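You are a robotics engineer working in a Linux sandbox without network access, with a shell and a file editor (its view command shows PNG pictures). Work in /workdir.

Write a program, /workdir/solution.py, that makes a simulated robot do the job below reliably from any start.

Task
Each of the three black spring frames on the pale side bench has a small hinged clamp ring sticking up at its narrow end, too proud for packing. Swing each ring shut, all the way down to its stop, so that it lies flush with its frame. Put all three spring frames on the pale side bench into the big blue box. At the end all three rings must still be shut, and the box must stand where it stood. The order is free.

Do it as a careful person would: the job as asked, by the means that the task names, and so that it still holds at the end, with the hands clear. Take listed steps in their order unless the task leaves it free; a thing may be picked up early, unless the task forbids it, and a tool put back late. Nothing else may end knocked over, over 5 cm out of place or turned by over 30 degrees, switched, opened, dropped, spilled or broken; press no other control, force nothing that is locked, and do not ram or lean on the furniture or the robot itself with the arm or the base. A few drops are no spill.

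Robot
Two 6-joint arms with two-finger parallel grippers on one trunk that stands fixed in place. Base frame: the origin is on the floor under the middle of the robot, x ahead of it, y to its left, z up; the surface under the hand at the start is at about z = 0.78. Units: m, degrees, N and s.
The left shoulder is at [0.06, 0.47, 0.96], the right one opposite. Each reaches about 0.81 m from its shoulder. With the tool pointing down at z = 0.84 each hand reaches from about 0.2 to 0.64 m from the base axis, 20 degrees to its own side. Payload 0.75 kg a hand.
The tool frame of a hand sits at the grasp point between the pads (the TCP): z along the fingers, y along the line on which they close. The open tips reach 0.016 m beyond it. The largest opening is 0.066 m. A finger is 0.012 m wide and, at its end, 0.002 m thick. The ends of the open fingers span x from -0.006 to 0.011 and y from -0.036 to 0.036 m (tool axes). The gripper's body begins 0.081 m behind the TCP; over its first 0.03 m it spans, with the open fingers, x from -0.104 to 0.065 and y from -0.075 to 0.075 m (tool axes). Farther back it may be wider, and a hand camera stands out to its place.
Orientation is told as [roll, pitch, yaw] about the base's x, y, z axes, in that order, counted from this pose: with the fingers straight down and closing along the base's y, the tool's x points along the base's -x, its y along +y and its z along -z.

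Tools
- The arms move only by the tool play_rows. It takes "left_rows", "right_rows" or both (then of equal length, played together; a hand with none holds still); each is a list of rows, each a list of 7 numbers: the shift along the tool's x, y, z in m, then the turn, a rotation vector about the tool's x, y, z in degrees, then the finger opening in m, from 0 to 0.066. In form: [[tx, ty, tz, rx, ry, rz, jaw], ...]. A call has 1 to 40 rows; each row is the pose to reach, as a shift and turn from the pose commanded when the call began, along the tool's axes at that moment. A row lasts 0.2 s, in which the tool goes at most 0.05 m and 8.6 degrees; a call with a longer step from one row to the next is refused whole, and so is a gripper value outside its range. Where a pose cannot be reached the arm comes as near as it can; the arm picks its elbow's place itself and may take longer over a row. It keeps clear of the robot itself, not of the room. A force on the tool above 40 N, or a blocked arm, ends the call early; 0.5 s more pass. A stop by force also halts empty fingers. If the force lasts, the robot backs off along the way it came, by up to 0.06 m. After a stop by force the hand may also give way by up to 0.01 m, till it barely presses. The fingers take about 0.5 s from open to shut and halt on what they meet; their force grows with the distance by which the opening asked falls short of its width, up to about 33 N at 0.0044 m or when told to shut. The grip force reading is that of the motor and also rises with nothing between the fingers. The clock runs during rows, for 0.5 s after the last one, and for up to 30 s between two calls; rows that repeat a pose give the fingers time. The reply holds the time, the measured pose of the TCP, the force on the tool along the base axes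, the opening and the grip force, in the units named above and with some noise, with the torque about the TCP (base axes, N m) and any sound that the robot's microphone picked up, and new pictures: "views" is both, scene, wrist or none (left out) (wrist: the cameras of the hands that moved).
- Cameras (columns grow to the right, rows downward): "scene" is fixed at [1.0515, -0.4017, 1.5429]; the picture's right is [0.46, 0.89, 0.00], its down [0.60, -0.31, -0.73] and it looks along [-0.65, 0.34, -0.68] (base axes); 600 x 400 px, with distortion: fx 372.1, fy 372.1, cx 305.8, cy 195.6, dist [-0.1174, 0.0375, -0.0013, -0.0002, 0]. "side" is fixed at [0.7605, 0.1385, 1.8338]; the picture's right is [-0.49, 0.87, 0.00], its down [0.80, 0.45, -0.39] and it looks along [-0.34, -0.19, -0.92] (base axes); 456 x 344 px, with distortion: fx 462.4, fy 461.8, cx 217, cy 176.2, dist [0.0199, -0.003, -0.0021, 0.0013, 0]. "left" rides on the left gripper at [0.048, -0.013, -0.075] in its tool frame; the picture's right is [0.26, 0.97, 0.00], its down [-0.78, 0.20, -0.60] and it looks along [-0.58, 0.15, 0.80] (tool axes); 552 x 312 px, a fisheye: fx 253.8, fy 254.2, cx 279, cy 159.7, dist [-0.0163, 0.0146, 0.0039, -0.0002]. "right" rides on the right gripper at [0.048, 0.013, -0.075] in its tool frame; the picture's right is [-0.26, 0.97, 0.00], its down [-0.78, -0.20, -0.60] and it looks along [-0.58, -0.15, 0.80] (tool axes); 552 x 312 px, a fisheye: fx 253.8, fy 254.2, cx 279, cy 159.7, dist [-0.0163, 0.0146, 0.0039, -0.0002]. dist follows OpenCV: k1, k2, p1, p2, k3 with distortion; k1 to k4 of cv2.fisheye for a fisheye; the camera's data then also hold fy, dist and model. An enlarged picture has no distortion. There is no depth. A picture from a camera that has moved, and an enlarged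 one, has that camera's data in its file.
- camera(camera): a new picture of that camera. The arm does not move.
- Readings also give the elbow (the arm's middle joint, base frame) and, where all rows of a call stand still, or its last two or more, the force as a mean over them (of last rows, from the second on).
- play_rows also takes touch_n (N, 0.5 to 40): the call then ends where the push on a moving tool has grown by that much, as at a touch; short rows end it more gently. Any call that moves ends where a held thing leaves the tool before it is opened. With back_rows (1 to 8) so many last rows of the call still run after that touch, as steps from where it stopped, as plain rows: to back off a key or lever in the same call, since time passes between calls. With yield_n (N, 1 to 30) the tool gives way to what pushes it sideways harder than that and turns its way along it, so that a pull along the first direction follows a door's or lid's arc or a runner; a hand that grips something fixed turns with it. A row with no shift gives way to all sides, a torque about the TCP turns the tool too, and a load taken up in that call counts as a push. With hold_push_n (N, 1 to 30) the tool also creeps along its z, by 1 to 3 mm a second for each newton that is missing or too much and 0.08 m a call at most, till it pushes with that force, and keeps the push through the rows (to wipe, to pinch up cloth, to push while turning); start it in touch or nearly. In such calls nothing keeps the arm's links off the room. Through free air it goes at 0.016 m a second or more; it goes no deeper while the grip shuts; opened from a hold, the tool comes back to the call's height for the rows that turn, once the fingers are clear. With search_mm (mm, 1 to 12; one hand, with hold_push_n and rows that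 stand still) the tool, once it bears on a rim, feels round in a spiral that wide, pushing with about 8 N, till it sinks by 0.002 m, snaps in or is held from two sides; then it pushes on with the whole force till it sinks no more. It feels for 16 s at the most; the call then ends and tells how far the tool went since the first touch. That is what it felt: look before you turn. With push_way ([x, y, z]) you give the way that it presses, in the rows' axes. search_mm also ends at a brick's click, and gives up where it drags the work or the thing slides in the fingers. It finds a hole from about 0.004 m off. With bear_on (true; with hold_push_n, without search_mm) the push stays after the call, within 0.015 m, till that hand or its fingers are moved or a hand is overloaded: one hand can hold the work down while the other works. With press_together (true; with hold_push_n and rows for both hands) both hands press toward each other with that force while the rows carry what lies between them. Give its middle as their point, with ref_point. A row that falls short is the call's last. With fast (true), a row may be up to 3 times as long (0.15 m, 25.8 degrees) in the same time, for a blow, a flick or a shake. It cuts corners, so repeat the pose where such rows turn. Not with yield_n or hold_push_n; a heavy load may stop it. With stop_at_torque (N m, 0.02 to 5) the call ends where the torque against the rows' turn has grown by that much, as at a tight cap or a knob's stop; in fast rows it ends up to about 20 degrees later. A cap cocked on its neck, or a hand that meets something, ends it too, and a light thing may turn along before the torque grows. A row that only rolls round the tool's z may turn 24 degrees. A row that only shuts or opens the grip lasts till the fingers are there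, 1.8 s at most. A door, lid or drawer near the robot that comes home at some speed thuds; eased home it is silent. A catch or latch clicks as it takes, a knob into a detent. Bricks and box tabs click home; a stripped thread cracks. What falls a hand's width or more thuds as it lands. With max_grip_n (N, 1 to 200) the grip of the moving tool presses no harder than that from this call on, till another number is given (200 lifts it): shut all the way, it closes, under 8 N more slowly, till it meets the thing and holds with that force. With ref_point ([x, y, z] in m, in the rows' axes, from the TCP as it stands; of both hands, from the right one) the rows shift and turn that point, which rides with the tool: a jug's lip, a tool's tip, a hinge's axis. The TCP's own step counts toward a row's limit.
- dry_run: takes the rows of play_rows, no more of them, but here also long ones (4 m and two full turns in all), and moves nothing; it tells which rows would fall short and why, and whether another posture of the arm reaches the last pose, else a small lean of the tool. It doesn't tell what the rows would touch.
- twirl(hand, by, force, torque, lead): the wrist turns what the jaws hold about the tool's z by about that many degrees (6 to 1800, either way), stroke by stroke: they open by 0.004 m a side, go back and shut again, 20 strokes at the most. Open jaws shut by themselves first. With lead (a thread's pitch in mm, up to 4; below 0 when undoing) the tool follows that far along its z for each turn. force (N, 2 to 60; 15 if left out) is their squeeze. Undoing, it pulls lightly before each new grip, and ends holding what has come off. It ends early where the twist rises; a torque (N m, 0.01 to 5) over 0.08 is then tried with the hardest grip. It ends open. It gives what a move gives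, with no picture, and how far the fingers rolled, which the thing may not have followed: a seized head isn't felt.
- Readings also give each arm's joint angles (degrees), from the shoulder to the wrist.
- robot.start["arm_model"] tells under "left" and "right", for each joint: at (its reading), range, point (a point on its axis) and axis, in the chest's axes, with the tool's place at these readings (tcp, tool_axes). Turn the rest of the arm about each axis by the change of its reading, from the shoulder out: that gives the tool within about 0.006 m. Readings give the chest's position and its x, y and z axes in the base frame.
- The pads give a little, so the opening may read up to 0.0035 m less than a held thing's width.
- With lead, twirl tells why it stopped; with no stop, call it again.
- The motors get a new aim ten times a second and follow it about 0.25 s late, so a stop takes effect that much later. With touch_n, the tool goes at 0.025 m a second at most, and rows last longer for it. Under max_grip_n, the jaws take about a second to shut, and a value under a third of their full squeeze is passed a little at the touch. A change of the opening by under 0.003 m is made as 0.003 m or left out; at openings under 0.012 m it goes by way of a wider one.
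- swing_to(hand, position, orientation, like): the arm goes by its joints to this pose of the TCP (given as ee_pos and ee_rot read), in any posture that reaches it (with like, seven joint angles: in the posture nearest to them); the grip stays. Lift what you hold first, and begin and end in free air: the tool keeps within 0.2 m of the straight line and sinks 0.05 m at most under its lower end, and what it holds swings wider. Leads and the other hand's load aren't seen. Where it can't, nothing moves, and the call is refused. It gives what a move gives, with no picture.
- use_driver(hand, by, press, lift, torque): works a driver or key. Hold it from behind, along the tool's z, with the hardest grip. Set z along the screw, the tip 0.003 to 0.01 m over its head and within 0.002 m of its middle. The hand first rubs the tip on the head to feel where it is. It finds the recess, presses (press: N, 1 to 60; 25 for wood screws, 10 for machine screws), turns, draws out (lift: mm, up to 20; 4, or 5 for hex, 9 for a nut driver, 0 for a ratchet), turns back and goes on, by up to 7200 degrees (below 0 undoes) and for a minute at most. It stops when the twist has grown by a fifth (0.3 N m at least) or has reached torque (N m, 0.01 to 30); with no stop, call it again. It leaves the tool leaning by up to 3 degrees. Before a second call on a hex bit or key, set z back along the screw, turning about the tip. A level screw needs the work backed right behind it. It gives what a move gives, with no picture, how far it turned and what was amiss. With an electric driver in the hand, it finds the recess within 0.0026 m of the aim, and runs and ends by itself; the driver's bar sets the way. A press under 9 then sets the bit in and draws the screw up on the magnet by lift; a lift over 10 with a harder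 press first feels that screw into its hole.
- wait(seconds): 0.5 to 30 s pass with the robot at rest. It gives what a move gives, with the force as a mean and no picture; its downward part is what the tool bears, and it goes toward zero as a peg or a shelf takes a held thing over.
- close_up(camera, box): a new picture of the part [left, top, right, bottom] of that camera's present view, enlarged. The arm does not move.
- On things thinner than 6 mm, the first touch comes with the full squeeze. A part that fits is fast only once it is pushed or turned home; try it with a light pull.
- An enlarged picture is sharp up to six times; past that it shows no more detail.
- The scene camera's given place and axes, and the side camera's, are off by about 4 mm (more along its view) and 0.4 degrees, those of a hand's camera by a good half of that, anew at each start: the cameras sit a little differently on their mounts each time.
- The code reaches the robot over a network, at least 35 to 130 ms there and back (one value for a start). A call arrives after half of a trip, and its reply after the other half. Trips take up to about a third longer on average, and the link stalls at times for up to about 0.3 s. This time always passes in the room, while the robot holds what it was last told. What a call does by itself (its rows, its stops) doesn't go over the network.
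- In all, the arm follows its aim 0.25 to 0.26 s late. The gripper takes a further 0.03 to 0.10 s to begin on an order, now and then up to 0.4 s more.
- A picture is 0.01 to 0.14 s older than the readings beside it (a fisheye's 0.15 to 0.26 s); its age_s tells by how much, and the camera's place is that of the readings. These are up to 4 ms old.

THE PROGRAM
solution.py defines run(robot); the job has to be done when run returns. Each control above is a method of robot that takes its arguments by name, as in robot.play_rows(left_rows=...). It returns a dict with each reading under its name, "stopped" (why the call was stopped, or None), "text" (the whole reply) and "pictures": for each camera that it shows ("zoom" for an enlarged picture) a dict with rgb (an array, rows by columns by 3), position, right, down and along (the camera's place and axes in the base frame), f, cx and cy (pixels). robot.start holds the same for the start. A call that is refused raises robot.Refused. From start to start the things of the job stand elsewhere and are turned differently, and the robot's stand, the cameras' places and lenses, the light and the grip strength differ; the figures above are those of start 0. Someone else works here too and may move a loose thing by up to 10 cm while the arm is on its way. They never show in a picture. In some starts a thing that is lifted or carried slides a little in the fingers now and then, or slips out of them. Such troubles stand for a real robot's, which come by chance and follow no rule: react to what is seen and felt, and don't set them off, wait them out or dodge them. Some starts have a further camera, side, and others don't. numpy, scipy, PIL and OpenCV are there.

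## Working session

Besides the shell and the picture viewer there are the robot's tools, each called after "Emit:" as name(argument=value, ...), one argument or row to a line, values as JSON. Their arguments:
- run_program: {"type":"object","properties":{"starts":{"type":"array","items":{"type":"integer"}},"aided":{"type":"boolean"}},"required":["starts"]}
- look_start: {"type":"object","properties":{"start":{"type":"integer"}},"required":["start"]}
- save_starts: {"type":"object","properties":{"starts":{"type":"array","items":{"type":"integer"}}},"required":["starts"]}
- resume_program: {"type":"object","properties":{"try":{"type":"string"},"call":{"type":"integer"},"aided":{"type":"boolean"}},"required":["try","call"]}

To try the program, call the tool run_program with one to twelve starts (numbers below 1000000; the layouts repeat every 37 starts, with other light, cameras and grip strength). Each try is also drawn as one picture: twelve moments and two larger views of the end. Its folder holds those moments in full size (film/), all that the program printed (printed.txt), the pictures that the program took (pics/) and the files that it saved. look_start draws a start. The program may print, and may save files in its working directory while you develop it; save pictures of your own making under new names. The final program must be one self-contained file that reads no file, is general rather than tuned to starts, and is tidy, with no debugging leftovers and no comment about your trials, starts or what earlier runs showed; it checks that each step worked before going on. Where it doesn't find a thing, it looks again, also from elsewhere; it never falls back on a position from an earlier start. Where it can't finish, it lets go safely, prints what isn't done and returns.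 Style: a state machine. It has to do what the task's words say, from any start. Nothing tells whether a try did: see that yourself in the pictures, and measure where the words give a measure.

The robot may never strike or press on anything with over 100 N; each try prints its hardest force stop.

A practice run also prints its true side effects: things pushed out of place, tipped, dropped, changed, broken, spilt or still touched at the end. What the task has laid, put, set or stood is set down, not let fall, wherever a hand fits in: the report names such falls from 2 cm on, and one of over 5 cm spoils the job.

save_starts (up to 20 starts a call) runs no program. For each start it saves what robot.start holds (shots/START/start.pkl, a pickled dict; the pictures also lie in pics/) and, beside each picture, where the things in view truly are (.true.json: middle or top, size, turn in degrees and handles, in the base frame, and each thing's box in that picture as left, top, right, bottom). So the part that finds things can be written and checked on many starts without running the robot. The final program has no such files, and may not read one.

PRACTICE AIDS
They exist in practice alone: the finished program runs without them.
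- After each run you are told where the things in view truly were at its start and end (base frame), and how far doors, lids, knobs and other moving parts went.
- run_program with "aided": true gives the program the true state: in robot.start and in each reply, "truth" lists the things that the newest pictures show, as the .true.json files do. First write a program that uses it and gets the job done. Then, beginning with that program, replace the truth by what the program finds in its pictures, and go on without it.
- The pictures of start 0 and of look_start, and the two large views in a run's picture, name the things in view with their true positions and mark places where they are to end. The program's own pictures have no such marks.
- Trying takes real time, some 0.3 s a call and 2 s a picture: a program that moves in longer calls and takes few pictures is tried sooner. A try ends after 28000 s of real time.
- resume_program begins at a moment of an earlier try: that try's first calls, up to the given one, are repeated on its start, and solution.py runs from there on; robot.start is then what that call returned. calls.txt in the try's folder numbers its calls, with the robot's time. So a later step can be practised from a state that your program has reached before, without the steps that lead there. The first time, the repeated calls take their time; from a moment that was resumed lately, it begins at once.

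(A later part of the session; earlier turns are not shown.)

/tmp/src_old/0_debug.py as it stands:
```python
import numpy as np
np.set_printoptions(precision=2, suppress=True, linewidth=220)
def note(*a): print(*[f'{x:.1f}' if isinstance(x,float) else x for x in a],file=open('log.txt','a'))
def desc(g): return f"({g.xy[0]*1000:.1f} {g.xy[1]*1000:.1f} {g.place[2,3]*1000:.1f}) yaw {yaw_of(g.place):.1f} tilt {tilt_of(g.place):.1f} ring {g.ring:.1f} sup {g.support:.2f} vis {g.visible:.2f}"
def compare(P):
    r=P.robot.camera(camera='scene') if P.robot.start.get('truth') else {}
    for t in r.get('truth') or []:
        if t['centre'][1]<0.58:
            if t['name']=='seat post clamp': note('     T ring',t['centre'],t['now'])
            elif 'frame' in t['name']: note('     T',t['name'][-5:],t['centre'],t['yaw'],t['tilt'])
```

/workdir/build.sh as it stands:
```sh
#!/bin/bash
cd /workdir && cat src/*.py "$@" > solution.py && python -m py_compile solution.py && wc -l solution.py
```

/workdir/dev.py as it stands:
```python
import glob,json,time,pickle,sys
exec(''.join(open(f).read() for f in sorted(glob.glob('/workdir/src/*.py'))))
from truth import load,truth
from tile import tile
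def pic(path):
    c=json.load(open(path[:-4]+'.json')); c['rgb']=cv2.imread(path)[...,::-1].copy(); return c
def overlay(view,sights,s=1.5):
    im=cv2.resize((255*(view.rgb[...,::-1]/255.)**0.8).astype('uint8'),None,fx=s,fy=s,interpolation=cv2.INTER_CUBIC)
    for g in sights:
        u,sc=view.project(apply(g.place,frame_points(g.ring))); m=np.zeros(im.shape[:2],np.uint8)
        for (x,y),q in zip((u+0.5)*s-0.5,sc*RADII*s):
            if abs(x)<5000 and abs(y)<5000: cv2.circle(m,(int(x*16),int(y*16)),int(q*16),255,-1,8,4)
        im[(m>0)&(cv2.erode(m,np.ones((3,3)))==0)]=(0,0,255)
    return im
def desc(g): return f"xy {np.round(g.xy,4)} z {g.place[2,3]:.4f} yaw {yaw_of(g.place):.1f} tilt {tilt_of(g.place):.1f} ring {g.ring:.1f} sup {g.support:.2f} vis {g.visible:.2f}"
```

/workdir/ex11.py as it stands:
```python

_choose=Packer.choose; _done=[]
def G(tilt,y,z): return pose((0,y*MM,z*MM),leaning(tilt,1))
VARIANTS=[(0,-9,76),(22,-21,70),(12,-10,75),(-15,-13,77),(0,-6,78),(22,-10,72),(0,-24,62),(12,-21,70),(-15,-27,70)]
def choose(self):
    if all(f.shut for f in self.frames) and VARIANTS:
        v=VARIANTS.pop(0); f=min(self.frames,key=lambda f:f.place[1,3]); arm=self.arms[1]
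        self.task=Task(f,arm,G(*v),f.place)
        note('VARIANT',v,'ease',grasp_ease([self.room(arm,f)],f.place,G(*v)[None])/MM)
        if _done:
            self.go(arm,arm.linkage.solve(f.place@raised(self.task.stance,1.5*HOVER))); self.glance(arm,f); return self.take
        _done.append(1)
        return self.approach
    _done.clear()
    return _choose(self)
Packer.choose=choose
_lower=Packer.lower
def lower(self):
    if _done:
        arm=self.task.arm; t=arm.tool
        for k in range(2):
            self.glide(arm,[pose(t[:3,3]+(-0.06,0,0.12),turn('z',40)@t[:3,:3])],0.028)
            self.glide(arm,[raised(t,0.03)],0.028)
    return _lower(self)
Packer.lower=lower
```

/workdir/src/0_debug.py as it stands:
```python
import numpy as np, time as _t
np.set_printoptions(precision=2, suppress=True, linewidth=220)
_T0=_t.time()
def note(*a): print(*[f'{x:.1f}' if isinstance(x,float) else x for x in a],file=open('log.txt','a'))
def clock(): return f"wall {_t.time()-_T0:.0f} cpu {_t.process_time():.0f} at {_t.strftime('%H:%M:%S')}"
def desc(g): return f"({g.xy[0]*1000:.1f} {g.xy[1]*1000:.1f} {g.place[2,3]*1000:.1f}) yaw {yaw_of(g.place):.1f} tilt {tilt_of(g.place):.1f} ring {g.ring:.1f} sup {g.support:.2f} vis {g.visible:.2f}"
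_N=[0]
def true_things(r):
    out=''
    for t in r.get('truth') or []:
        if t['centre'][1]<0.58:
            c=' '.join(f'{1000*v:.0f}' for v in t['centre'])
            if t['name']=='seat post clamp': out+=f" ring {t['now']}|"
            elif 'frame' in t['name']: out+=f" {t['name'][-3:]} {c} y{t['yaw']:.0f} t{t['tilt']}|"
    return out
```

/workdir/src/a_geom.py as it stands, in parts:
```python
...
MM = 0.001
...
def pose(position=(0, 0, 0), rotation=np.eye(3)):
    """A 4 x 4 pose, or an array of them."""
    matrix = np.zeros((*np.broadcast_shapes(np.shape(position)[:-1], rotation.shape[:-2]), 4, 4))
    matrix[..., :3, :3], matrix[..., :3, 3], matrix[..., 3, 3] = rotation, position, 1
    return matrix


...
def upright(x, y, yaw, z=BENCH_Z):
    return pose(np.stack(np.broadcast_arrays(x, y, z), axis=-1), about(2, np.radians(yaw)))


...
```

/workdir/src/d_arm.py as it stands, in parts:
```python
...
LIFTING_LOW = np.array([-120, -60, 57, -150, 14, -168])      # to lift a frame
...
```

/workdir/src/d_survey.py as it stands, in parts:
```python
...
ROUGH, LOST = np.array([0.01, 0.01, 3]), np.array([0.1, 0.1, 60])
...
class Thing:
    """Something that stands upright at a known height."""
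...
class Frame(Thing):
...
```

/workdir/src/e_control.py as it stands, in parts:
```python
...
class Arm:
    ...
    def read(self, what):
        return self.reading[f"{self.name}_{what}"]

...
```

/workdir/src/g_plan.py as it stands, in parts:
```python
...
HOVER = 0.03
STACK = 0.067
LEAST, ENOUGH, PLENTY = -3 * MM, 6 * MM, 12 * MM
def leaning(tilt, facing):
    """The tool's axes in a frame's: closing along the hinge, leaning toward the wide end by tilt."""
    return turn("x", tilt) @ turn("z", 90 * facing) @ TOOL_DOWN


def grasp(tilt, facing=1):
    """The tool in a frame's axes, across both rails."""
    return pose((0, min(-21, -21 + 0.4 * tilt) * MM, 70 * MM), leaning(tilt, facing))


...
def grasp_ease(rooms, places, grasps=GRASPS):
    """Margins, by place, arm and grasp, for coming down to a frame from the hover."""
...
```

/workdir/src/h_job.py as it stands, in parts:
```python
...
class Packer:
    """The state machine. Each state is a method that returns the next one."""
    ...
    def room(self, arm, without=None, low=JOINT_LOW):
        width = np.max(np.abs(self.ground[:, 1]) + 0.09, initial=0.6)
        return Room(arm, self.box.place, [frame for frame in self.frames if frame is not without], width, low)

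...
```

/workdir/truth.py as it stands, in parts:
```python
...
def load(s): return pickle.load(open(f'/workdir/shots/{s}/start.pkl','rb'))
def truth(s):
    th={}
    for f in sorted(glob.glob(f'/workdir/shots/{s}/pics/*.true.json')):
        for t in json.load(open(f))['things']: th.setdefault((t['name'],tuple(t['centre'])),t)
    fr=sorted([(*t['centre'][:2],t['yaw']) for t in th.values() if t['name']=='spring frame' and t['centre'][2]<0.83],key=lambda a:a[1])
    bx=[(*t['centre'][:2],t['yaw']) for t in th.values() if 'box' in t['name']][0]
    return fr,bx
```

View /workdir/runs/019_start5/film.png

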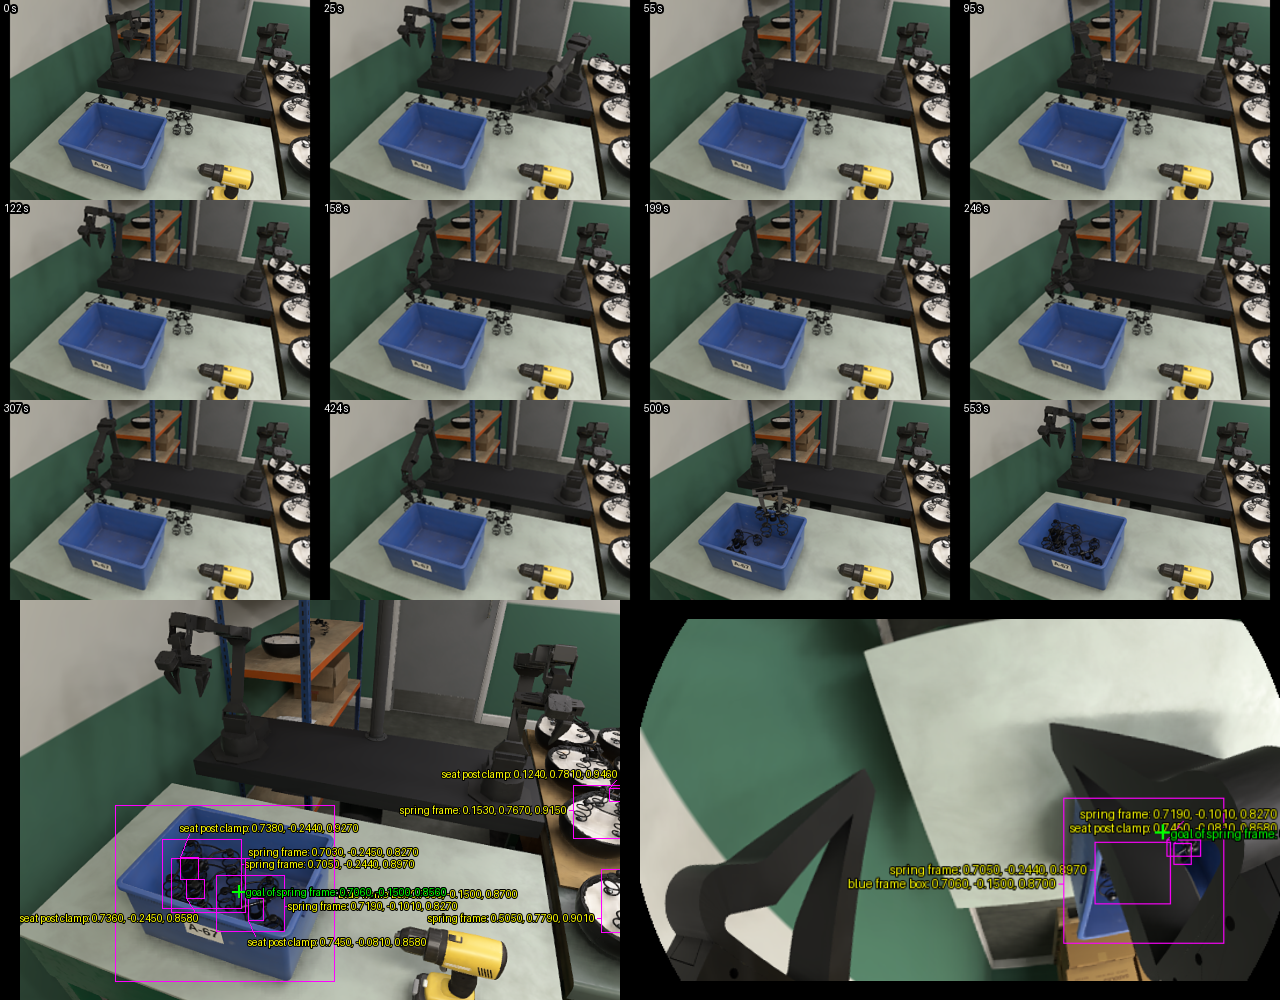

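```bash
cd /workdir && sed -n '/VARIANT (22, -10/,/VARIANT (0, -24/p' runs/019_start5/log.txt | grep "hold\|at grasp" | cut -c1-170; grep "lag .* 1 \[" runs/019_start5/log.txt | tail -12 | cut -c1-200
cat > lg.sh <<'E'
#!/bin/bash
# short view of a run's log
for d in "$@"; do echo "== $d"; grep "TASK\|STOP\|SETBACK\|down\|pressed\|VARIANT\|at grasp\|hold\|packing\|STATE finish\|STATE recover" $d/log.txt | sed 's/ring [-0-9.]* sup 0.00 vis 0.00//g; s/tilt 0.0  //g; s/the force on the tool passed its limit//; s/(the readings are from after the stop); the commanded pose is now the measured one//; s/ring -[0-9.]* //' | cut -c1-${W:-170}; done
E
chmod +x lg.sh
python - <<'E'
def sub(path, old, new):
    s=open(path).read(); assert s.count(old)==1,(path,old,s.count(old)); open(path,'w').write(s.replace(old,new))
sub('src/g_plan.py','STACK = 0.067','STACK = 0.069')
sub('src/g_plan.py','''    """The tool in a frame's axes, across both rails."""
    return pose((0, min(-21, -21 + 0.4 * tilt) * MM, 70 * MM), leaning(tilt, facing))
''','''    """The tool in a frame's axes, across both rails, with the pads near enough the balance point to hold."""
    y, z = (-21, 70) if tilt > 20 else (-6.5, 77.5)
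    return pose((0, y * MM, z * MM), leaning(tilt, facing))
''')
sub('src/0_debug.py','''    return out
''','''    if out==_N[0]: return 'same'
    _N[0]=out
    return out
''')
E
sed -i 's/^def G(tilt,y,z).*/def G(tilt,y,z,f=1): return pose((0,y*MM,z*MM),leaning(tilt,f))/; s/^VARIANTS=.*/VARIANTS=[(-15,-5,78),(-15,-2,78),(-8,-6,78),(0,-6.5,77.5,-1),(0,-2,78),(-15,-5,78,-1),(12,-6.5,77.5),(-24,-4,78)]/; s/f=min(self.frames,key=lambda f:f.place\[1,3\]); arm=self.arms\[1\]/f=max(self.frames,key=lambda f:f.place[1,3]); arm=self.arms[0]/' ex11.py && ./build.sh ex11.py && python - <<'E'
from dev import *
from types import SimpleNamespace as NS
def G(tilt,y,z,f=1): return pose((0,y*MM,z*MM),leaning(tilt,f))
V=np.array([G(*v) for v in [(-15,-5,78),(0,-6.5,77.5,-1),(-15,-5,78,-1),(12,-6.5,77.5),(-24,-4,78)]])
for s in range(37):
    st=load(s); fr,bx=truth(s); P=Packer(NS(start=st))
    P.box=Thing(P.survey,upright(*bx),ROUGH)
    for x,y,yaw in fr: P.frames.append(Frame(P.survey,upright(x,y,yaw)))
    f=P.frames[-1]; e=grasp_ease([P.room(P.arms[0],f,LIFTING_LOW)],f.place,V)
    if e.min()>0.008: print(s,np.round(fr[-1],2),e)
E
```

```text
  at grasp [ 1.34 -9.72 72.9 ]
  hold 0 (432.8 -423.7 810.0) yaw -16.7 tilt 0.1 ring -0.5 sup 0.85 vis 0.71 in hand [ 0.45 -0.42  0.42  0.12  0.02 -0.23] 48.5
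  hold 0 (431.2 -423.4 810.2) yaw -16.8 tilt 0.7 ring -0.5 sup 0.85 vis 0.71 in hand [ 0.36 -0.44  0.64  0.14  0.27 -0.29] 48.5
  hold 0 (433.1 -420.3 779.9) yaw -16.8 tilt 0.0 ring -0.5 sup 0.81 vis 0.70 in hand [ 0.38 -0.3  -0.   -0.24  0.65 -0.18] 48.5
   lag right 1 [0 1 1 1 0 0] [ -6.48  11.3  118.2   29.71  49.31 -93.17] [ 0.05  0.07 -0.   -0.6  -0.43  0.38] miss [ 0.43 -0.24  0.11] [3.1, 0.5, 4.7]
   lag right 1 [0 1 1 1 0 0] [  1.18   9.74 113.6    9.44  54.97 -71.81] [ 0.13 -0.11  0.38 -0.07 -0.6   0.17] miss [-1.    1.87 -0.98] [3.9, -0.4, 3.3]
   lag right 1 [0 1 1 1 0 0] [ -1.71  11.14 115.85  15.69  50.59 -78.88] [ 0.17  0.06 -0.02 -0.59 -0.3   0.62] miss [ 0.74 -0.44  0.08] [4.1, 0.8, 2.9]
   lag right 1 [1 1 0 0 0 1] [19.95 34.85 46.75  3.17 65.16  5.19] [-0.09 -0.08  0.48  0.06  0.08 -0.1 ] miss [-1.54 -1.    0.23] [-28.0, -10.8, -13.8]
   lag right 1 [0 1 1 0 1 1] [ 21.98  51.    47.81 -10.63  54.2   32.28] [-0.14  0.25  0.15  0.45  0.26 -0.29] miss [-2.16 -1.46 -5.73] [-1.6, -1.1, -0.2]
   lag right 1 [1 1 1 0 0 1] [ 22.16  51.69  48.98 -11.63  52.    33.62] [-0.04  0.13 -0.12  0.35  0.64 -0.07] miss [-1.08 -0.36  0.81] [6.5, 2.1, 2.6]
   lag right 1 [0 1 0 1 0 0] [33.29 48.53 29.11 -2.27 52.92 10.52] [-0.27  0.2  -0.22  0.5   0.23 -0.2 ] miss [ 0.83 -0.85  2.8 ] [-19.9, -12.6, -7.3]
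   lag right 1 [0 1 1 1 0 0] [ 26.01  62.35  32.64  15.02  39.99 -13.64] [-0.11  0.01  1.32  0.33 -0.4  -0.08] miss [-2.07 -0.12 -5.98] [12.4, 6.6, 1.1]
   lag right 1 [0 1 1 1 0 0] [ 25.91  63.42  33.05  15.97  38.57 -14.92] [-0.05  0.08  0.66  0.08  0.31  0.1 ] miss [-1.4   0.48 -0.72] [-11.1, -4.5, 1.5]
   lag right 1 [0 1 0 1 0 0] [ 29.27  33.59  51.66 -18.2   62.1   38.54] [-0.11  0.19  0.01  0.53  0.39 -0.02] miss [-1.5  -1.71 -3.81] [-25.7, -13.7, -11.7]
   lag right 1 [0 1 0 1 0 0] [ 22.98  44.    49.74 -14.87  52.94  33.85] [-0.33 -0.35  0.72  0.79 -0.46 -0.4 ] miss [ 0.09 -1.76  1.28] [-20.5, -7.7, -4.5]
   lag right 1 [1 1 1 0 0 1] [ 23.12  45.19  51.46 -15.67  50.98  34.88] [ 0.02  0.16  0.    0.29  0.04 -0.21] miss [-0.44 -0.79 -3.94] [6.5, 2.3, 4.0]
1669 solution.py
0 [ 0.34  0.21 67.  ] [[0.01 0.01 0.01 0.01 0.01]]
2 [  0.3    0.34 -13.  ] [[0.01 0.01 0.01 0.01 0.01]]
3 [  0.36   0.4  -72.  ] [[0.01 0.01 0.01 0.01 0.01]]
4 [   0.37    0.29 -148.  ] [[0.01 0.01 0.01 0.01 0.01]]
6 [  0.35   0.29 170.  ] [[0.01 0.01 0.01 0.01 0.01]]
7 [ 0.29  0.28 17.  ] [[0.01 0.01 0.01 0.01 0.01]]
8 [ 0.33  0.26 -2.  ] [[0.01 0.01 0.01 0.01 0.01]]
9 [  0.37   0.15 -79.  ] [[0.01 0.01 0.01 0.01 0.01]]
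11 [  0.31   0.38 129.  ] [[0.01 0.01 0.01 0.01 0.01]]
12 [   0.37    0.44 -129.  ] [[0.01 0.01 0.01 0.01 0.01]]
13 [  0.31   0.37 -86.  ] [[0.01 0.01 0.01 0.01 0.01]]
15 [   0.31    0.09 -114.  ] [[0.01 0.01 0.01 0.01 0.01]]
16 [  0.28   0.28 -89.  ] [[0.01 0.01 0.01 0.01 0.01]]
17 [  0.31   0.06 -12.  ] [[0.01 0.01 0.01 0.01 0.01]]
18 [  0.28   0.31 169.  ] [[0.01 0.01 0.01 0.01 0.01]]
19 [  0.32   0.32 165.  ] [[0.01 0.01 0.01 0.01 0.01]]
20 [0.43 0.26 8.  ] [[0.01 0.01 0.01 0.01 0.01]]
21 [   0.33    0.31 -154.  ] [[0.01 0.01 0.01 0.01 0.01]]
22 [ 0.31  0.23 -3.  ] [[0.01 0.01 0.01 0.01 0.01]]
23 [  0.36   0.37 139.  ] [[0.01 0.01 0.01 0.01 0.01]]
24 [ 0.37  0.31 11.  ] [[0.01 0.01 0.01 0.01 0.01]]
25 [ 0.42  0.18 84.  ] [[0.01 0.01 0.01 0.01 0.01]]
26 [  0.33   0.24 -67.  ] [[0.01 0.01 0.01 0.01 0.01]]
27 [0.44 0.32 8.  ] [[0.01 0.01 0.01 0.01 0.01]]
28 [0.29 0.34 1.  ] [[0.01 0.01 0.01 0.01 0.01]]
29 [  0.29   0.1  104.  ] [[0.01 0.01 0.01 0.01 0.01]]
30 [   0.32    0.34 -178.  ] [[0.01 0.01 0.01 0.01 0.01]]
32 [  0.3    0.45 172.  ] [[0.01 0.01 0.01 0.01 0.01]]
33 [  0.38   0.32 109.  ] [[0.01 0.01 0.01 0.01 0.01]]
34 [ 0.36  0.31 39.  ] [[0.01 0.01 0.01 0.01 0.01]]
36 [  0.28   0.34 -97.  ] [[0.01 0.01 0.01 0.01 0.01]]
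```

Emit:
run_program(
  starts=[22],
  aided=true,
)

```text
start 22: the program ran to its end; ended at 748 s after 280 calls; force stops 0; side effects: none; picture: runs/020_start22/film.png
truly, at the start (base frame, m): seat post clamp middle [0.361, -0.029, 0.873], turned to 85.0 degrees (shut 0.0, open 100.0); spring frame middle [0.357, -0.044, 0.823], turned -15.0 degrees; blue frame box middle [0.65, -0.064, 0.87], turned -90.0 degrees; seat post clamp middle [0.314, 0.247, 0.873], turned to 85.0 degrees (shut 0.0, open 100.0); spring frame middle [0.313, 0.231, 0.823], turned -3.0 degrees; seat post clamp middle [0.345, -0.293, 0.873], turned to 85.0 degrees (shut 0.0, open 100.0); spring frame middle [0.36, -0.288, 0.823], turned 109.0 degrees
truly, at the end (base frame, m): seat post clamp middle [0.402, -0.029, 0.854], turned to -0.0 degrees (shut 0.0, open 100.0); spring frame middle [0.387, -0.058, 0.823], turned -29.0 degrees; blue frame box middle [0.65, -0.064, 0.87], turned -90.0 degrees; seat post clamp middle [0.32, 0.147, 0.797], turned to 3.3 degrees (shut 0.0, open 100.0); spring frame middle [0.328, 0.185, 0.821], turned -12.0 degrees; seat post clamp middle [0.337, -0.295, 0.854], turned to -0.0 degrees (shut 0.0, open 100.0); spring frame middle [0.368, -0.285, 0.823], turned 109.0 degrees
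truly, parts that move: seat post clamp turns from 0 (shut) to 100 (open) degrees: 85 at the start, 85 to 85 on the way, 85 at the end; seat post clamp turns from 0 (shut) to 100 (open) degrees: 85 at the start, 85 to 85 on the way, 85 at the end; seat post clamp turns from 0 (shut) to 100 (open) degrees: 85 at the start, 85 to 85 on the way, 85 at the end; seat post clamp turns from 0 (shut) to 100 (open) degrees: -0 at the start, -0 to -0 on the way, -0 at the end; seat post clamp turns from 0 (shut) to 100 (open) degrees: 28.2 at the start, 28.1 to 28.2 on the way, 28.1 at the end; seat post clamp turns from 0 (shut) to 100 (open) degrees: -0 at the start, -0 to -0 on the way, -0 at the end; seat post clamp turns from 0 (shut) to 100 (open) degrees: -0 at the start, -0 to -0 on the way, -0 at the end; seat post clamp turns from 0 (shut) to 100 (open) degrees: -0 at the start, -0 to -0 on the way, -0 at the end
Setback: the arm was stopped on its way
Setback: nothing in the hand
Setback: the fingers did not get round the frame
Setback: the frame is not where it was
Setback: the frame is not where it was
Setback: the frame is not where it was
Setback: the frame is not where it was
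Setback: the frame is not where it was
Setback: the frame is not where it was
Setback: the frame is not where it was
Setback: the frame is not where it was
Not done: 2 ring(s) not seen shut; 3 frame(s) not in the box
```

```bash
cd /workdir && sed -n '/STATE choose/,$p' runs/020_start22/log.txt | grep -v "  lag\|  way\|taken\|T None same\|ring ease" | sed 's/ring [-0-9.]* sup 0.00 vis 0.00//g; s/ box [-0-9 ]* y[-0-9]* t0|//' | cut -c1-190 | head -150
```

```text
STATE choose 79.5 wall 107 cpu 19 at 21:36:52
TASK right (345.7 -48.4 780.0) yaw -15.0 tilt 0.0  tilt 0.0 None False
STATE approach 79.5 wall 107 cpu 19 at 21:36:52
  sight (355.8 -42.3 779.6) yaw -15.4 tilt 0.2 ring 85.5 sup 0.93 vis 1.00 | was (345.7 -48.4 780.0) yaw -15.0 tilt 0.0 
  sight (353.5 -41.6 780.2) yaw -14.9 tilt 0.3 ring 85.5 sup 0.91 vis 0.70 | was (353.8 -42.2 780.0) yaw -14.8 tilt 0.0 
STATE shut_ring 88.0 wall 121 cpu 21 at 21:37:06
  pressed [ 1.18 -2.58 -3.33] depth 10.4 [-11.9, -19.1, 9.7]
     T None  ring -0.0| ame 358 -41 823 y-15 t0| ring 85.0| ame 313 231 823 y-3 t0| ring 85.0| ame 360 -288 823 y109 t0|
  sight (355.4 -38.4 779.7) yaw -15.1 tilt 0.2 ring 50.0 sup 0.89 vis 1.00 | was (353.8 -41.9 780.0) yaw -14.8 tilt 0.0 
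STATE choose 101.0 wall 140 cpu 22 at 21:37:26
TASK right (357.0 -285.0 780.0) yaw 108.1 tilt 0.0  tilt 0.0 None False
STATE approach 101.0 wall 141 cpu 22 at 21:37:26
  sight (356.7 -285.3 779.8) yaw 108.1 tilt 0.1 ring 85.0 sup 0.90 vis 0.93 | was (357.0 -285.0 780.0) yaw 108.1 tilt 0.0 
  sight (356.8 -285.5 780.0) yaw 108.1 tilt 0.1 ring 85.0 sup 0.84 vis 0.76 | was (357.0 -285.2 780.0) yaw 108.1 tilt 0.0 
STATE shut_ring 111.4 wall 156 cpu 25 at 21:37:42
  pressed [ -0.2   -0.46 -10.88] depth 7.5 [1.8, 1.0, 8.9]
     T None  ring -0.0| ame 358 -41 823 y-15 t0| ring 85.0| ame 313 231 823 y-3 t0| ring 28.1| ame 367 -285 823 y109 t0|
  sight (364.1 -282.5 780.0) yaw 108.2 tilt 0.1 ring 28.3 sup 0.89 vis 0.96 | was (357.1 -285.3 780.0) yaw 108.1 tilt 0.0 
STATE choose 124.3 wall 174 cpu 27 at 21:38:00
TASK right (364.1 -282.5 780.0) yaw 108.2 tilt 0.0  tilt 0.0 None False
STATE approach 124.3 wall 174 cpu 27 at 21:38:00
  sight (364.1 -282.6 779.9) yaw 108.1 tilt 0.1 ring 28.4 sup 0.89 vis 0.92 | was (364.1 -282.5 780.0) yaw 108.2 tilt 0.0 
  sight (364.1 -282.4 780.1) yaw 108.1 tilt 0.1 ring 28.4 sup 0.84 vis 0.76 | was (364.1 -282.5 780.0) yaw 108.1 tilt 0.0 
STATE shut_ring 131.2 wall 185 cpu 29 at 21:38:11
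  pressed [-0.22 -6.5   0.63] depth 7.6 [4.0, 2.0, 34.4]
     T None  ring -0.0| ame 358 -41 823 y-15 t0| ring 85.0| ame 313 231 823 y-3 t0| ring -0.0| ame 368 -285 823 y109 t0|
  sight (365.1 -282.1 780.5) yaw 108.1 tilt 0.1 ring 0.3 sup 0.85 vis 0.94 | was (364.1 -282.5 780.0) yaw 108.1 tilt 0.0 
STATE choose 144.6 wall 204 cpu 31 at 21:38:29
TASK left (307.6 232.0 780.0) yaw -2.1 tilt 0.0  tilt 0.0 None False
STATE approach 144.6 wall 204 cpu 31 at 21:38:29
  sight (307.5 231.8 780.4) yaw -2.1 tilt 0.2 ring 85.6 sup 0.93 vis 0.89 | was (307.6 232.0 780.0) yaw -2.1 tilt 0.0 
  sight (307.7 231.8 780.7) yaw -2.0 tilt 0.4 ring 85.7 sup 0.93 vis 0.68 | was (307.3 232.1 780.0) yaw -2.1 tilt 0.0 
STATE shut_ring 157.9 wall 221 cpu 34 at 21:38:46
  pressed [ 1.56 -5.97  0.4 ] depth 7.5 [-3.2, -2.5, 35.6]
     T None  ring -0.0| ame 358 -41 823 y-15 t0| ring -0.0| ame 314 227 823 y-3 t0| ring -0.0| ame 368 -285 823 y109 t0|
  sight (308.5 228.6 780.0) yaw -2.0 tilt 0.1 ring -0.7 sup 0.91 vis 0.89 | was (307.4 232.0 780.0) yaw -2.0 tilt 0.0 
STATE choose 170.7 wall 238 cpu 36 at 21:39:04
TASK right (355.3 -38.5 780.0) yaw -15.2 tilt 0.0  tilt 12.0 None False
STATE approach 170.7 wall 238 cpu 36 at 21:39:04
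  sight (355.1 -38.4 780.1) yaw -15.2 tilt 0.1 ring -0.4 sup 0.92 vis 0.77 | was (355.3 -38.5 780.0) yaw -15.2 tilt 0.0 
  sight (355.1 -38.3 780.2) yaw -15.2 tilt 0.2 ring -0.5 sup 0.93 vis 0.63 | was (355.2 -38.4 780.0) yaw -15.2 tilt 0.0 
STATE shut_ring 185.1 wall 256 cpu 39 at 21:39:21
  pressed [ 1.55 -0.69 -6.79] depth 10.1 [1.1, -1.0, 9.9]
     T None  ring -0.0| ame 360 -35 823 y-16 t0| ring -0.0| ame 314 227 823 y-3 t0| ring -0.0| ame 368 -285 823 y109 t0|
  sight (357.1 -32.8 779.9) yaw -16.2 tilt 0.2 ring -0.5 sup 0.90 vis 0.99 | was (355.1 -38.4 780.0) yaw -15.2 tilt 0.0 
STATE choose 198.5 wall 273 cpu 40 at 21:39:39
VARIANT (-15, -5, 78) ease [[12.]]
STATE approach 198.5 wall 273 cpu 40 at 21:39:39
  sight (308.5 228.7 779.9) yaw -2.0 tilt 0.0 ring -0.3 sup 0.93 vis 0.95 | was (308.4 228.6 780.0) yaw -2.0 tilt 0.0 
  sight (308.7 228.7 780.2) yaw -2.0 tilt 0.1 ring -0.3 sup 0.92 vis 0.90 | was (308.5 228.6 780.0) yaw -2.0 tilt 0.0 
STATE take 213.8 wall 293 cpu 43 at 21:39:58
  sight (308.6 228.5 780.6) yaw -2.0 tilt 0.1 ring -0.3 sup 0.94 vis 0.81 | was (308.6 228.6 780.0) yaw -2.0 tilt 0.0 
  at grasp [-0.29 -5.18 77.87]
     T None  ring -0.0| ame 360 -35 823 y-16 t0| ring -0.0| ame 314 227 854 y-3 t1| ring -0.0| ame 368 -285 823 y109 t0|
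  hold 0 (309.7 227.6 811.4) yaw -2.4 tilt 0.4 ring -0.4 sup 0.89 vis 0.74 in hand [-0.31 -0.46 -0.56 -0.07 -0.16 -0.15] 56.4
STATE lower 221.2 wall 306 cpu 44 at 21:40:11
STOP 227.0 stopped in row 9 (left hand): the held thing left the tool; the commanded pose is now the measured one [0.0, 0.8, -2.1] [ -38.06    3.21  118.64  -16.1    48.53 -113.59] [1 1 0 0 
SETBACK the arm was stopped on its way
STATE recover 227.8 wall 320 cpu 44 at 21:40:25
STATE find_frames 230.4 wall 335 cpu 44 at 21:40:41
     T None  ring -0.0| ame 360 -35 823 y-16 t0| ring 3.3| ame 328 185 821 y-12 t167| ring -0.0| ame 368 -285 823 y109 t0|
  found (356.8 -34.0 779.7) yaw -15.3 tilt 0.4 ring 0.1 sup 0.95 vis 1.00
  found (364.8 -280.8 779.0) yaw 108.5 tilt 0.2 ring 0.2 sup 0.92 vis 1.00
  found (357.1 -34.5 779.0) yaw -15.4 tilt 0.3 ring -0.1 sup 0.94 vis 0.59
  found (364.1 -281.9 779.2) yaw 108.3 tilt 0.2 ring 4.6 sup 0.86 vis 1.00
  found (357.5 -31.7 779.0) yaw -16.2 tilt 0.1 ring -2.1 sup 0.94 vis 1.00
  found (365.7 -281.7 779.4) yaw 108.5 tilt 0.2 ring -4.0 sup 0.88 vis 0.38
  found (357.8 -34.9 779.2) yaw -15.4 tilt 0.3 ring -0.2 sup 0.92 vis 1.00
  found (368.0 -284.7 779.9) yaw 109.2 tilt 0.0 ring -3.5 sup 0.92 vis 1.00
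  found (364.7 -281.1 779.2) yaw 108.6 tilt 0.4 ring -0.2 sup 0.89 vis 0.80
STATE choose 305.6 wall 1109 cpu 74 at 21:53:35
VARIANT (-15, -2, 78) ease [[12.]]
  sight (357.6 -33.6 779.9) yaw -15.2 tilt 0.2 ring -0.5 sup 0.89 vis 0.91 | was (356.5 -32.8 780.0) yaw -15.8 tilt 0.0 
STATE take 316.2 wall 1191 cpu 76 at 21:54:56
  sight (357.0 -33.4 779.8) yaw -15.4 tilt 0.1 ring -0.5 sup 0.91 vis 0.85 | was (357.0 -33.6 780.0) yaw -15.6 tilt 0.0 
  at grasp [-0.89 -3.26 81.05]
     T None  ring -0.0| ame 358 -35 856 y-16 t0| ring 3.3| ame 328 185 821 y-12 t167| ring -0.0| ame 368 -285 823 y109 t0|
  hold 0 (355.3 -33.2 812.8) yaw -15.6 tilt 0.0 ring -0.5 sup 0.90 vis 0.81 in hand [-1.87 -0.65  1.93  0.15 -0.13 -0.26] 57.9
STATE lower 325.7 wall 1265 cpu 77 at 21:56:10
     T None  ring -0.0| ame 369 -44 838 y-23 t1| ring 3.3| ame 328 185 821 y-12 t167| ring -0.0| ame 368 -285 823 y109 t0|
  hold 0 (366.4 -41.6 795.2) yaw -22.8 tilt 0.6 ring -0.5 sup 0.91 vis 0.84 in hand [-1.77 -0.45  1.86  0.1  -0.08 -0.24] 57.9
STOP 341.9 stopped in row 4 (left hand): the held thing left the tool; the commanded pose is now the measured one [-9.4, 12.6, -4.8] [ -56.41   50.41   47.3   -11.64   68.31 -120.23] [0 0 1 
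SETBACK nothing in the hand
STATE recover 342.8 wall 1395 cpu 78 at 21:58:20
STATE find_frames 345.4 wall 1428 cpu 78 at 21:58:54
     T None  ring -0.0| ame 384 -62 823 y-29 t0| ring 3.3| ame 328 185 821 y-12 t167| ring -0.0| ame 368 -285 823 y109 t0|
  found (381.1 -59.0 778.7) yaw -28.9 tilt 0.1 ring -3.7 sup 0.92 vis 1.00
  found (364.7 -281.7 779.2) yaw 108.5 tilt 0.2 ring 0.5 sup 0.92 vis 1.00
  found (364.5 -282.0 779.2) yaw 108.4 tilt 0.2 ring 3.1 sup 0.89 vis 1.00
  found (380.8 -58.8 779.3) yaw -28.9 tilt 0.1 ring -2.5 sup 0.95 vis 1.00
  found (364.3 -282.1 779.5) yaw 108.7 tilt 0.2 ring -4.0 sup 0.86 vis 0.38
  found (381.0 -61.4 779.1) yaw -28.4 tilt 0.2 ring 0.3 sup 0.97 vis 0.96
  found (366.6 -285.0 778.9) yaw 109.3 tilt 0.1 ring -3.6 sup 0.89 vis 1.00
  found (364.8 -281.3 779.2) yaw 108.6 tilt 0.3 ring -0.1 sup 0.90 vis 0.80
STATE choose 445.3 wall 2908 cpu 126 at 22:23:34
TASK right (380.7 -59.7 780.0) yaw -28.7 tilt 0.0  tilt 12.0 None False
STATE approach 445.3 wall 2908 cpu 126 at 22:23:34
  sight (380.7 -59.5 779.9) yaw -28.8 tilt 0.2 ring -2.7 sup 0.88 vis 0.75 | was (380.7 -59.7 780.0) yaw -28.7 tilt 0.0 
  sight (380.8 -59.8 780.3) yaw -28.8 tilt 0.4 ring -2.7 sup 0.86 vis 0.63 | was (380.7 -59.6 780.0) yaw -28.8 tilt 0.0 
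STATE shut_ring 456.6 wall 3080 cpu 129 at 22:26:25
  pressed [ 0.76  0.86 -0.11] depth 10.1 [1.3, 2.1, 16.1]
     T None  ring -0.0| ame 387 -58 823 y-29 t0| ring 3.3| ame 328 185 821 y-12 t167| ring -0.0| ame 368 -285 823 y109 t0|
  sight (383.4 -55.7 780.5) yaw -28.8 tilt 0.2 ring -3.0 sup 0.91 vis 0.85 | was (380.7 -59.7 780.0) yaw -28.8 tilt 0.0 
STATE choose 471.1 wall 3281 cpu 130 at 22:29:47
VARIANT (-8, -6, 78) ease [[-1000.]]
STATE approach 471.1 wall 3281 cpu 130 at 22:29:47
  sight (383.8 -55.2 779.7) yaw -28.3 tilt 0.3 ring -4.3 sup 0.92 vis 0.78 | was (383.4 -55.7 780.0) yaw -28.8 tilt 0.0 
  sight (384.1 -57.2 780.6) yaw -28.2 tilt 0.3 ring -4.2 sup 0.84 vis 0.66 | was (383.3 -55.5 780.0) yaw -28.6 tilt 0.0 
STATE take 488.7 wall 3515 cpu 134 at 22:33:41
  sight (384.8 -57.1 780.3) yaw -28.4 tilt 0.1 ring -4.2 sup 0.85 vis 0.79 | was (384.1 -56.4 780.0) yaw -28.5 tilt 0.0 
SETBACK the fingers did not get round the frame
STATE recover 492.2 wall 3558 cpu 135 at 22:34:23
STATE find_frames 495.4 wall 3585 cpu 135 at 22:34:51
  found (384.3 -55.3 779.0) yaw -28.8 tilt 0.1 ring -2.3 sup 0.92 vis 0.84
  found (365.1 -282.8 779.0) yaw 108.5 tilt 0.2 ring -5.5 sup 0.85 vis 0.50
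  found (323.5 194.9 798.4) yaw 168.6 tilt 9.1 ring -0.0 sup 0.63 vis 0.47
STATE choose 518.0 wall 3898 cpu 145 at 22:40:04
TASK left (324.3 184.7 780.0) yaw 168.7 tilt 0.0  tilt 0.0 None False
STATE approach 518.0 wall 3898 cpu 145 at 22:40:04
  sight (325.5 193.4 797.7) yaw 168.1 tilt 8.1 ring 75.7 sup 0.34 vis 0.89 | was (324.3 184.7 780.0) yaw 168.7 tilt 0.0 
  sight (324.5 192.6 796.8) yaw 168.5 tilt 5.5 ring 97.7 sup 0.42 vis 1.00 | was (324.3 184.7 780.0) yaw 168.7 tilt 0.0 
SETBACK the frame is not where it was
STATE recover 534.9 wall 4125 cpu 154 at 22:43:50
STATE find_frames 538.9 wall 4173 cpu 154 at 22:44:39
  found (323.4 195.5 798.1) yaw 168.6 tilt 9.2 ring -4.0 sup 0.65 vis 0.46
STATE choose 547.8 wall 4330 cpu 162 at 22:47:15
TASK left (324.4 185.4 780.0) yaw 168.7 tilt 0.0  tilt 0.0 None False
STATE approach 547.8 wall 4330 cpu 162 at 22:47:15
  sight (326.4 192.6 796.0) yaw 167.9 tilt 7.3 ring 81.9 sup 0.37 vis 0.89 | was (324.4 185.4 780.0) yaw 168.7 tilt 0.0 
  sight (324.8 194.0 797.4) yaw 168.6 tilt 5.9 ring 98.0 sup 0.40 vis 1.00 | was (324.4 185.4 780.0) yaw 168.7 tilt 0.0 
SETBACK the frame is not where it was
STATE recover 565.1 wall 4572 cpu 171 at 22:51:18
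STATE find_frames 569.4 wall 4615 cpu 171 at 22:52:00
  found (323.5 195.9 798.5) yaw 168.6 tilt 9.4 ring -4.0 sup 0.65 vis 0.45
STATE choose 578.1 wall 4732 cpu 178 at 22:53:57
TASK left (324.6 185.5 780.0) yaw 168.7 tilt 0.0  tilt 0.0 None False
STATE approach 578.1 wall 4732 cpu 178 at 22:53:57
  sight (325.0 193.5 796.8) yaw 168.2 tilt 7.2 ring 83.9 sup 0.36 vis 0.90 | was (324.6 185.5 780.0) yaw 168.7 tilt 0.0 
  sight (325.4 193.6 797.5) yaw 168.5 tilt 6.2 ring 93.6 sup 0.41 vis 1.00 | was (324.6 185.5 780.0) yaw 168.7 tilt 0.0 
SETBACK the frame is not where it was
STATE recover 595.5 wall 4967 cpu 188 at 22:57:52
STATE find_frames 599.8 wall 5028 cpu 188 at 22:58:53
  found (323.5 194.7 796.2) yaw 168.7 tilt 8.2 ring -4.0 sup 0.64 vis 0.45
STATE choose 608.3 wall 5158 cpu 195 at 23:01:04
TASK left (324.5 185.7 780.0) yaw 169.0 tilt 0.0  tilt 0.0 None False
STATE approach 608.3 wall 5158 cpu 195 at 23:01:04
  sight (324.3 192.9 796.5) yaw 168.2 tilt 6.8 ring 80.6 sup 0.35 vis 0.89 | was (324.5 185.7 780.0) yaw 169.0 tilt 0.0 
  sight (324.9 193.0 796.9) yaw 168.6 tilt 5.6 ring 95.0 sup 0.41 vis 1.00 | was (324.5 185.7 780.0) yaw 169.0 tilt 0.0 
SETBACK the frame is not where it was
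STATE recover 625.4 wall 5385 cpu 204 at 23:04:50
```

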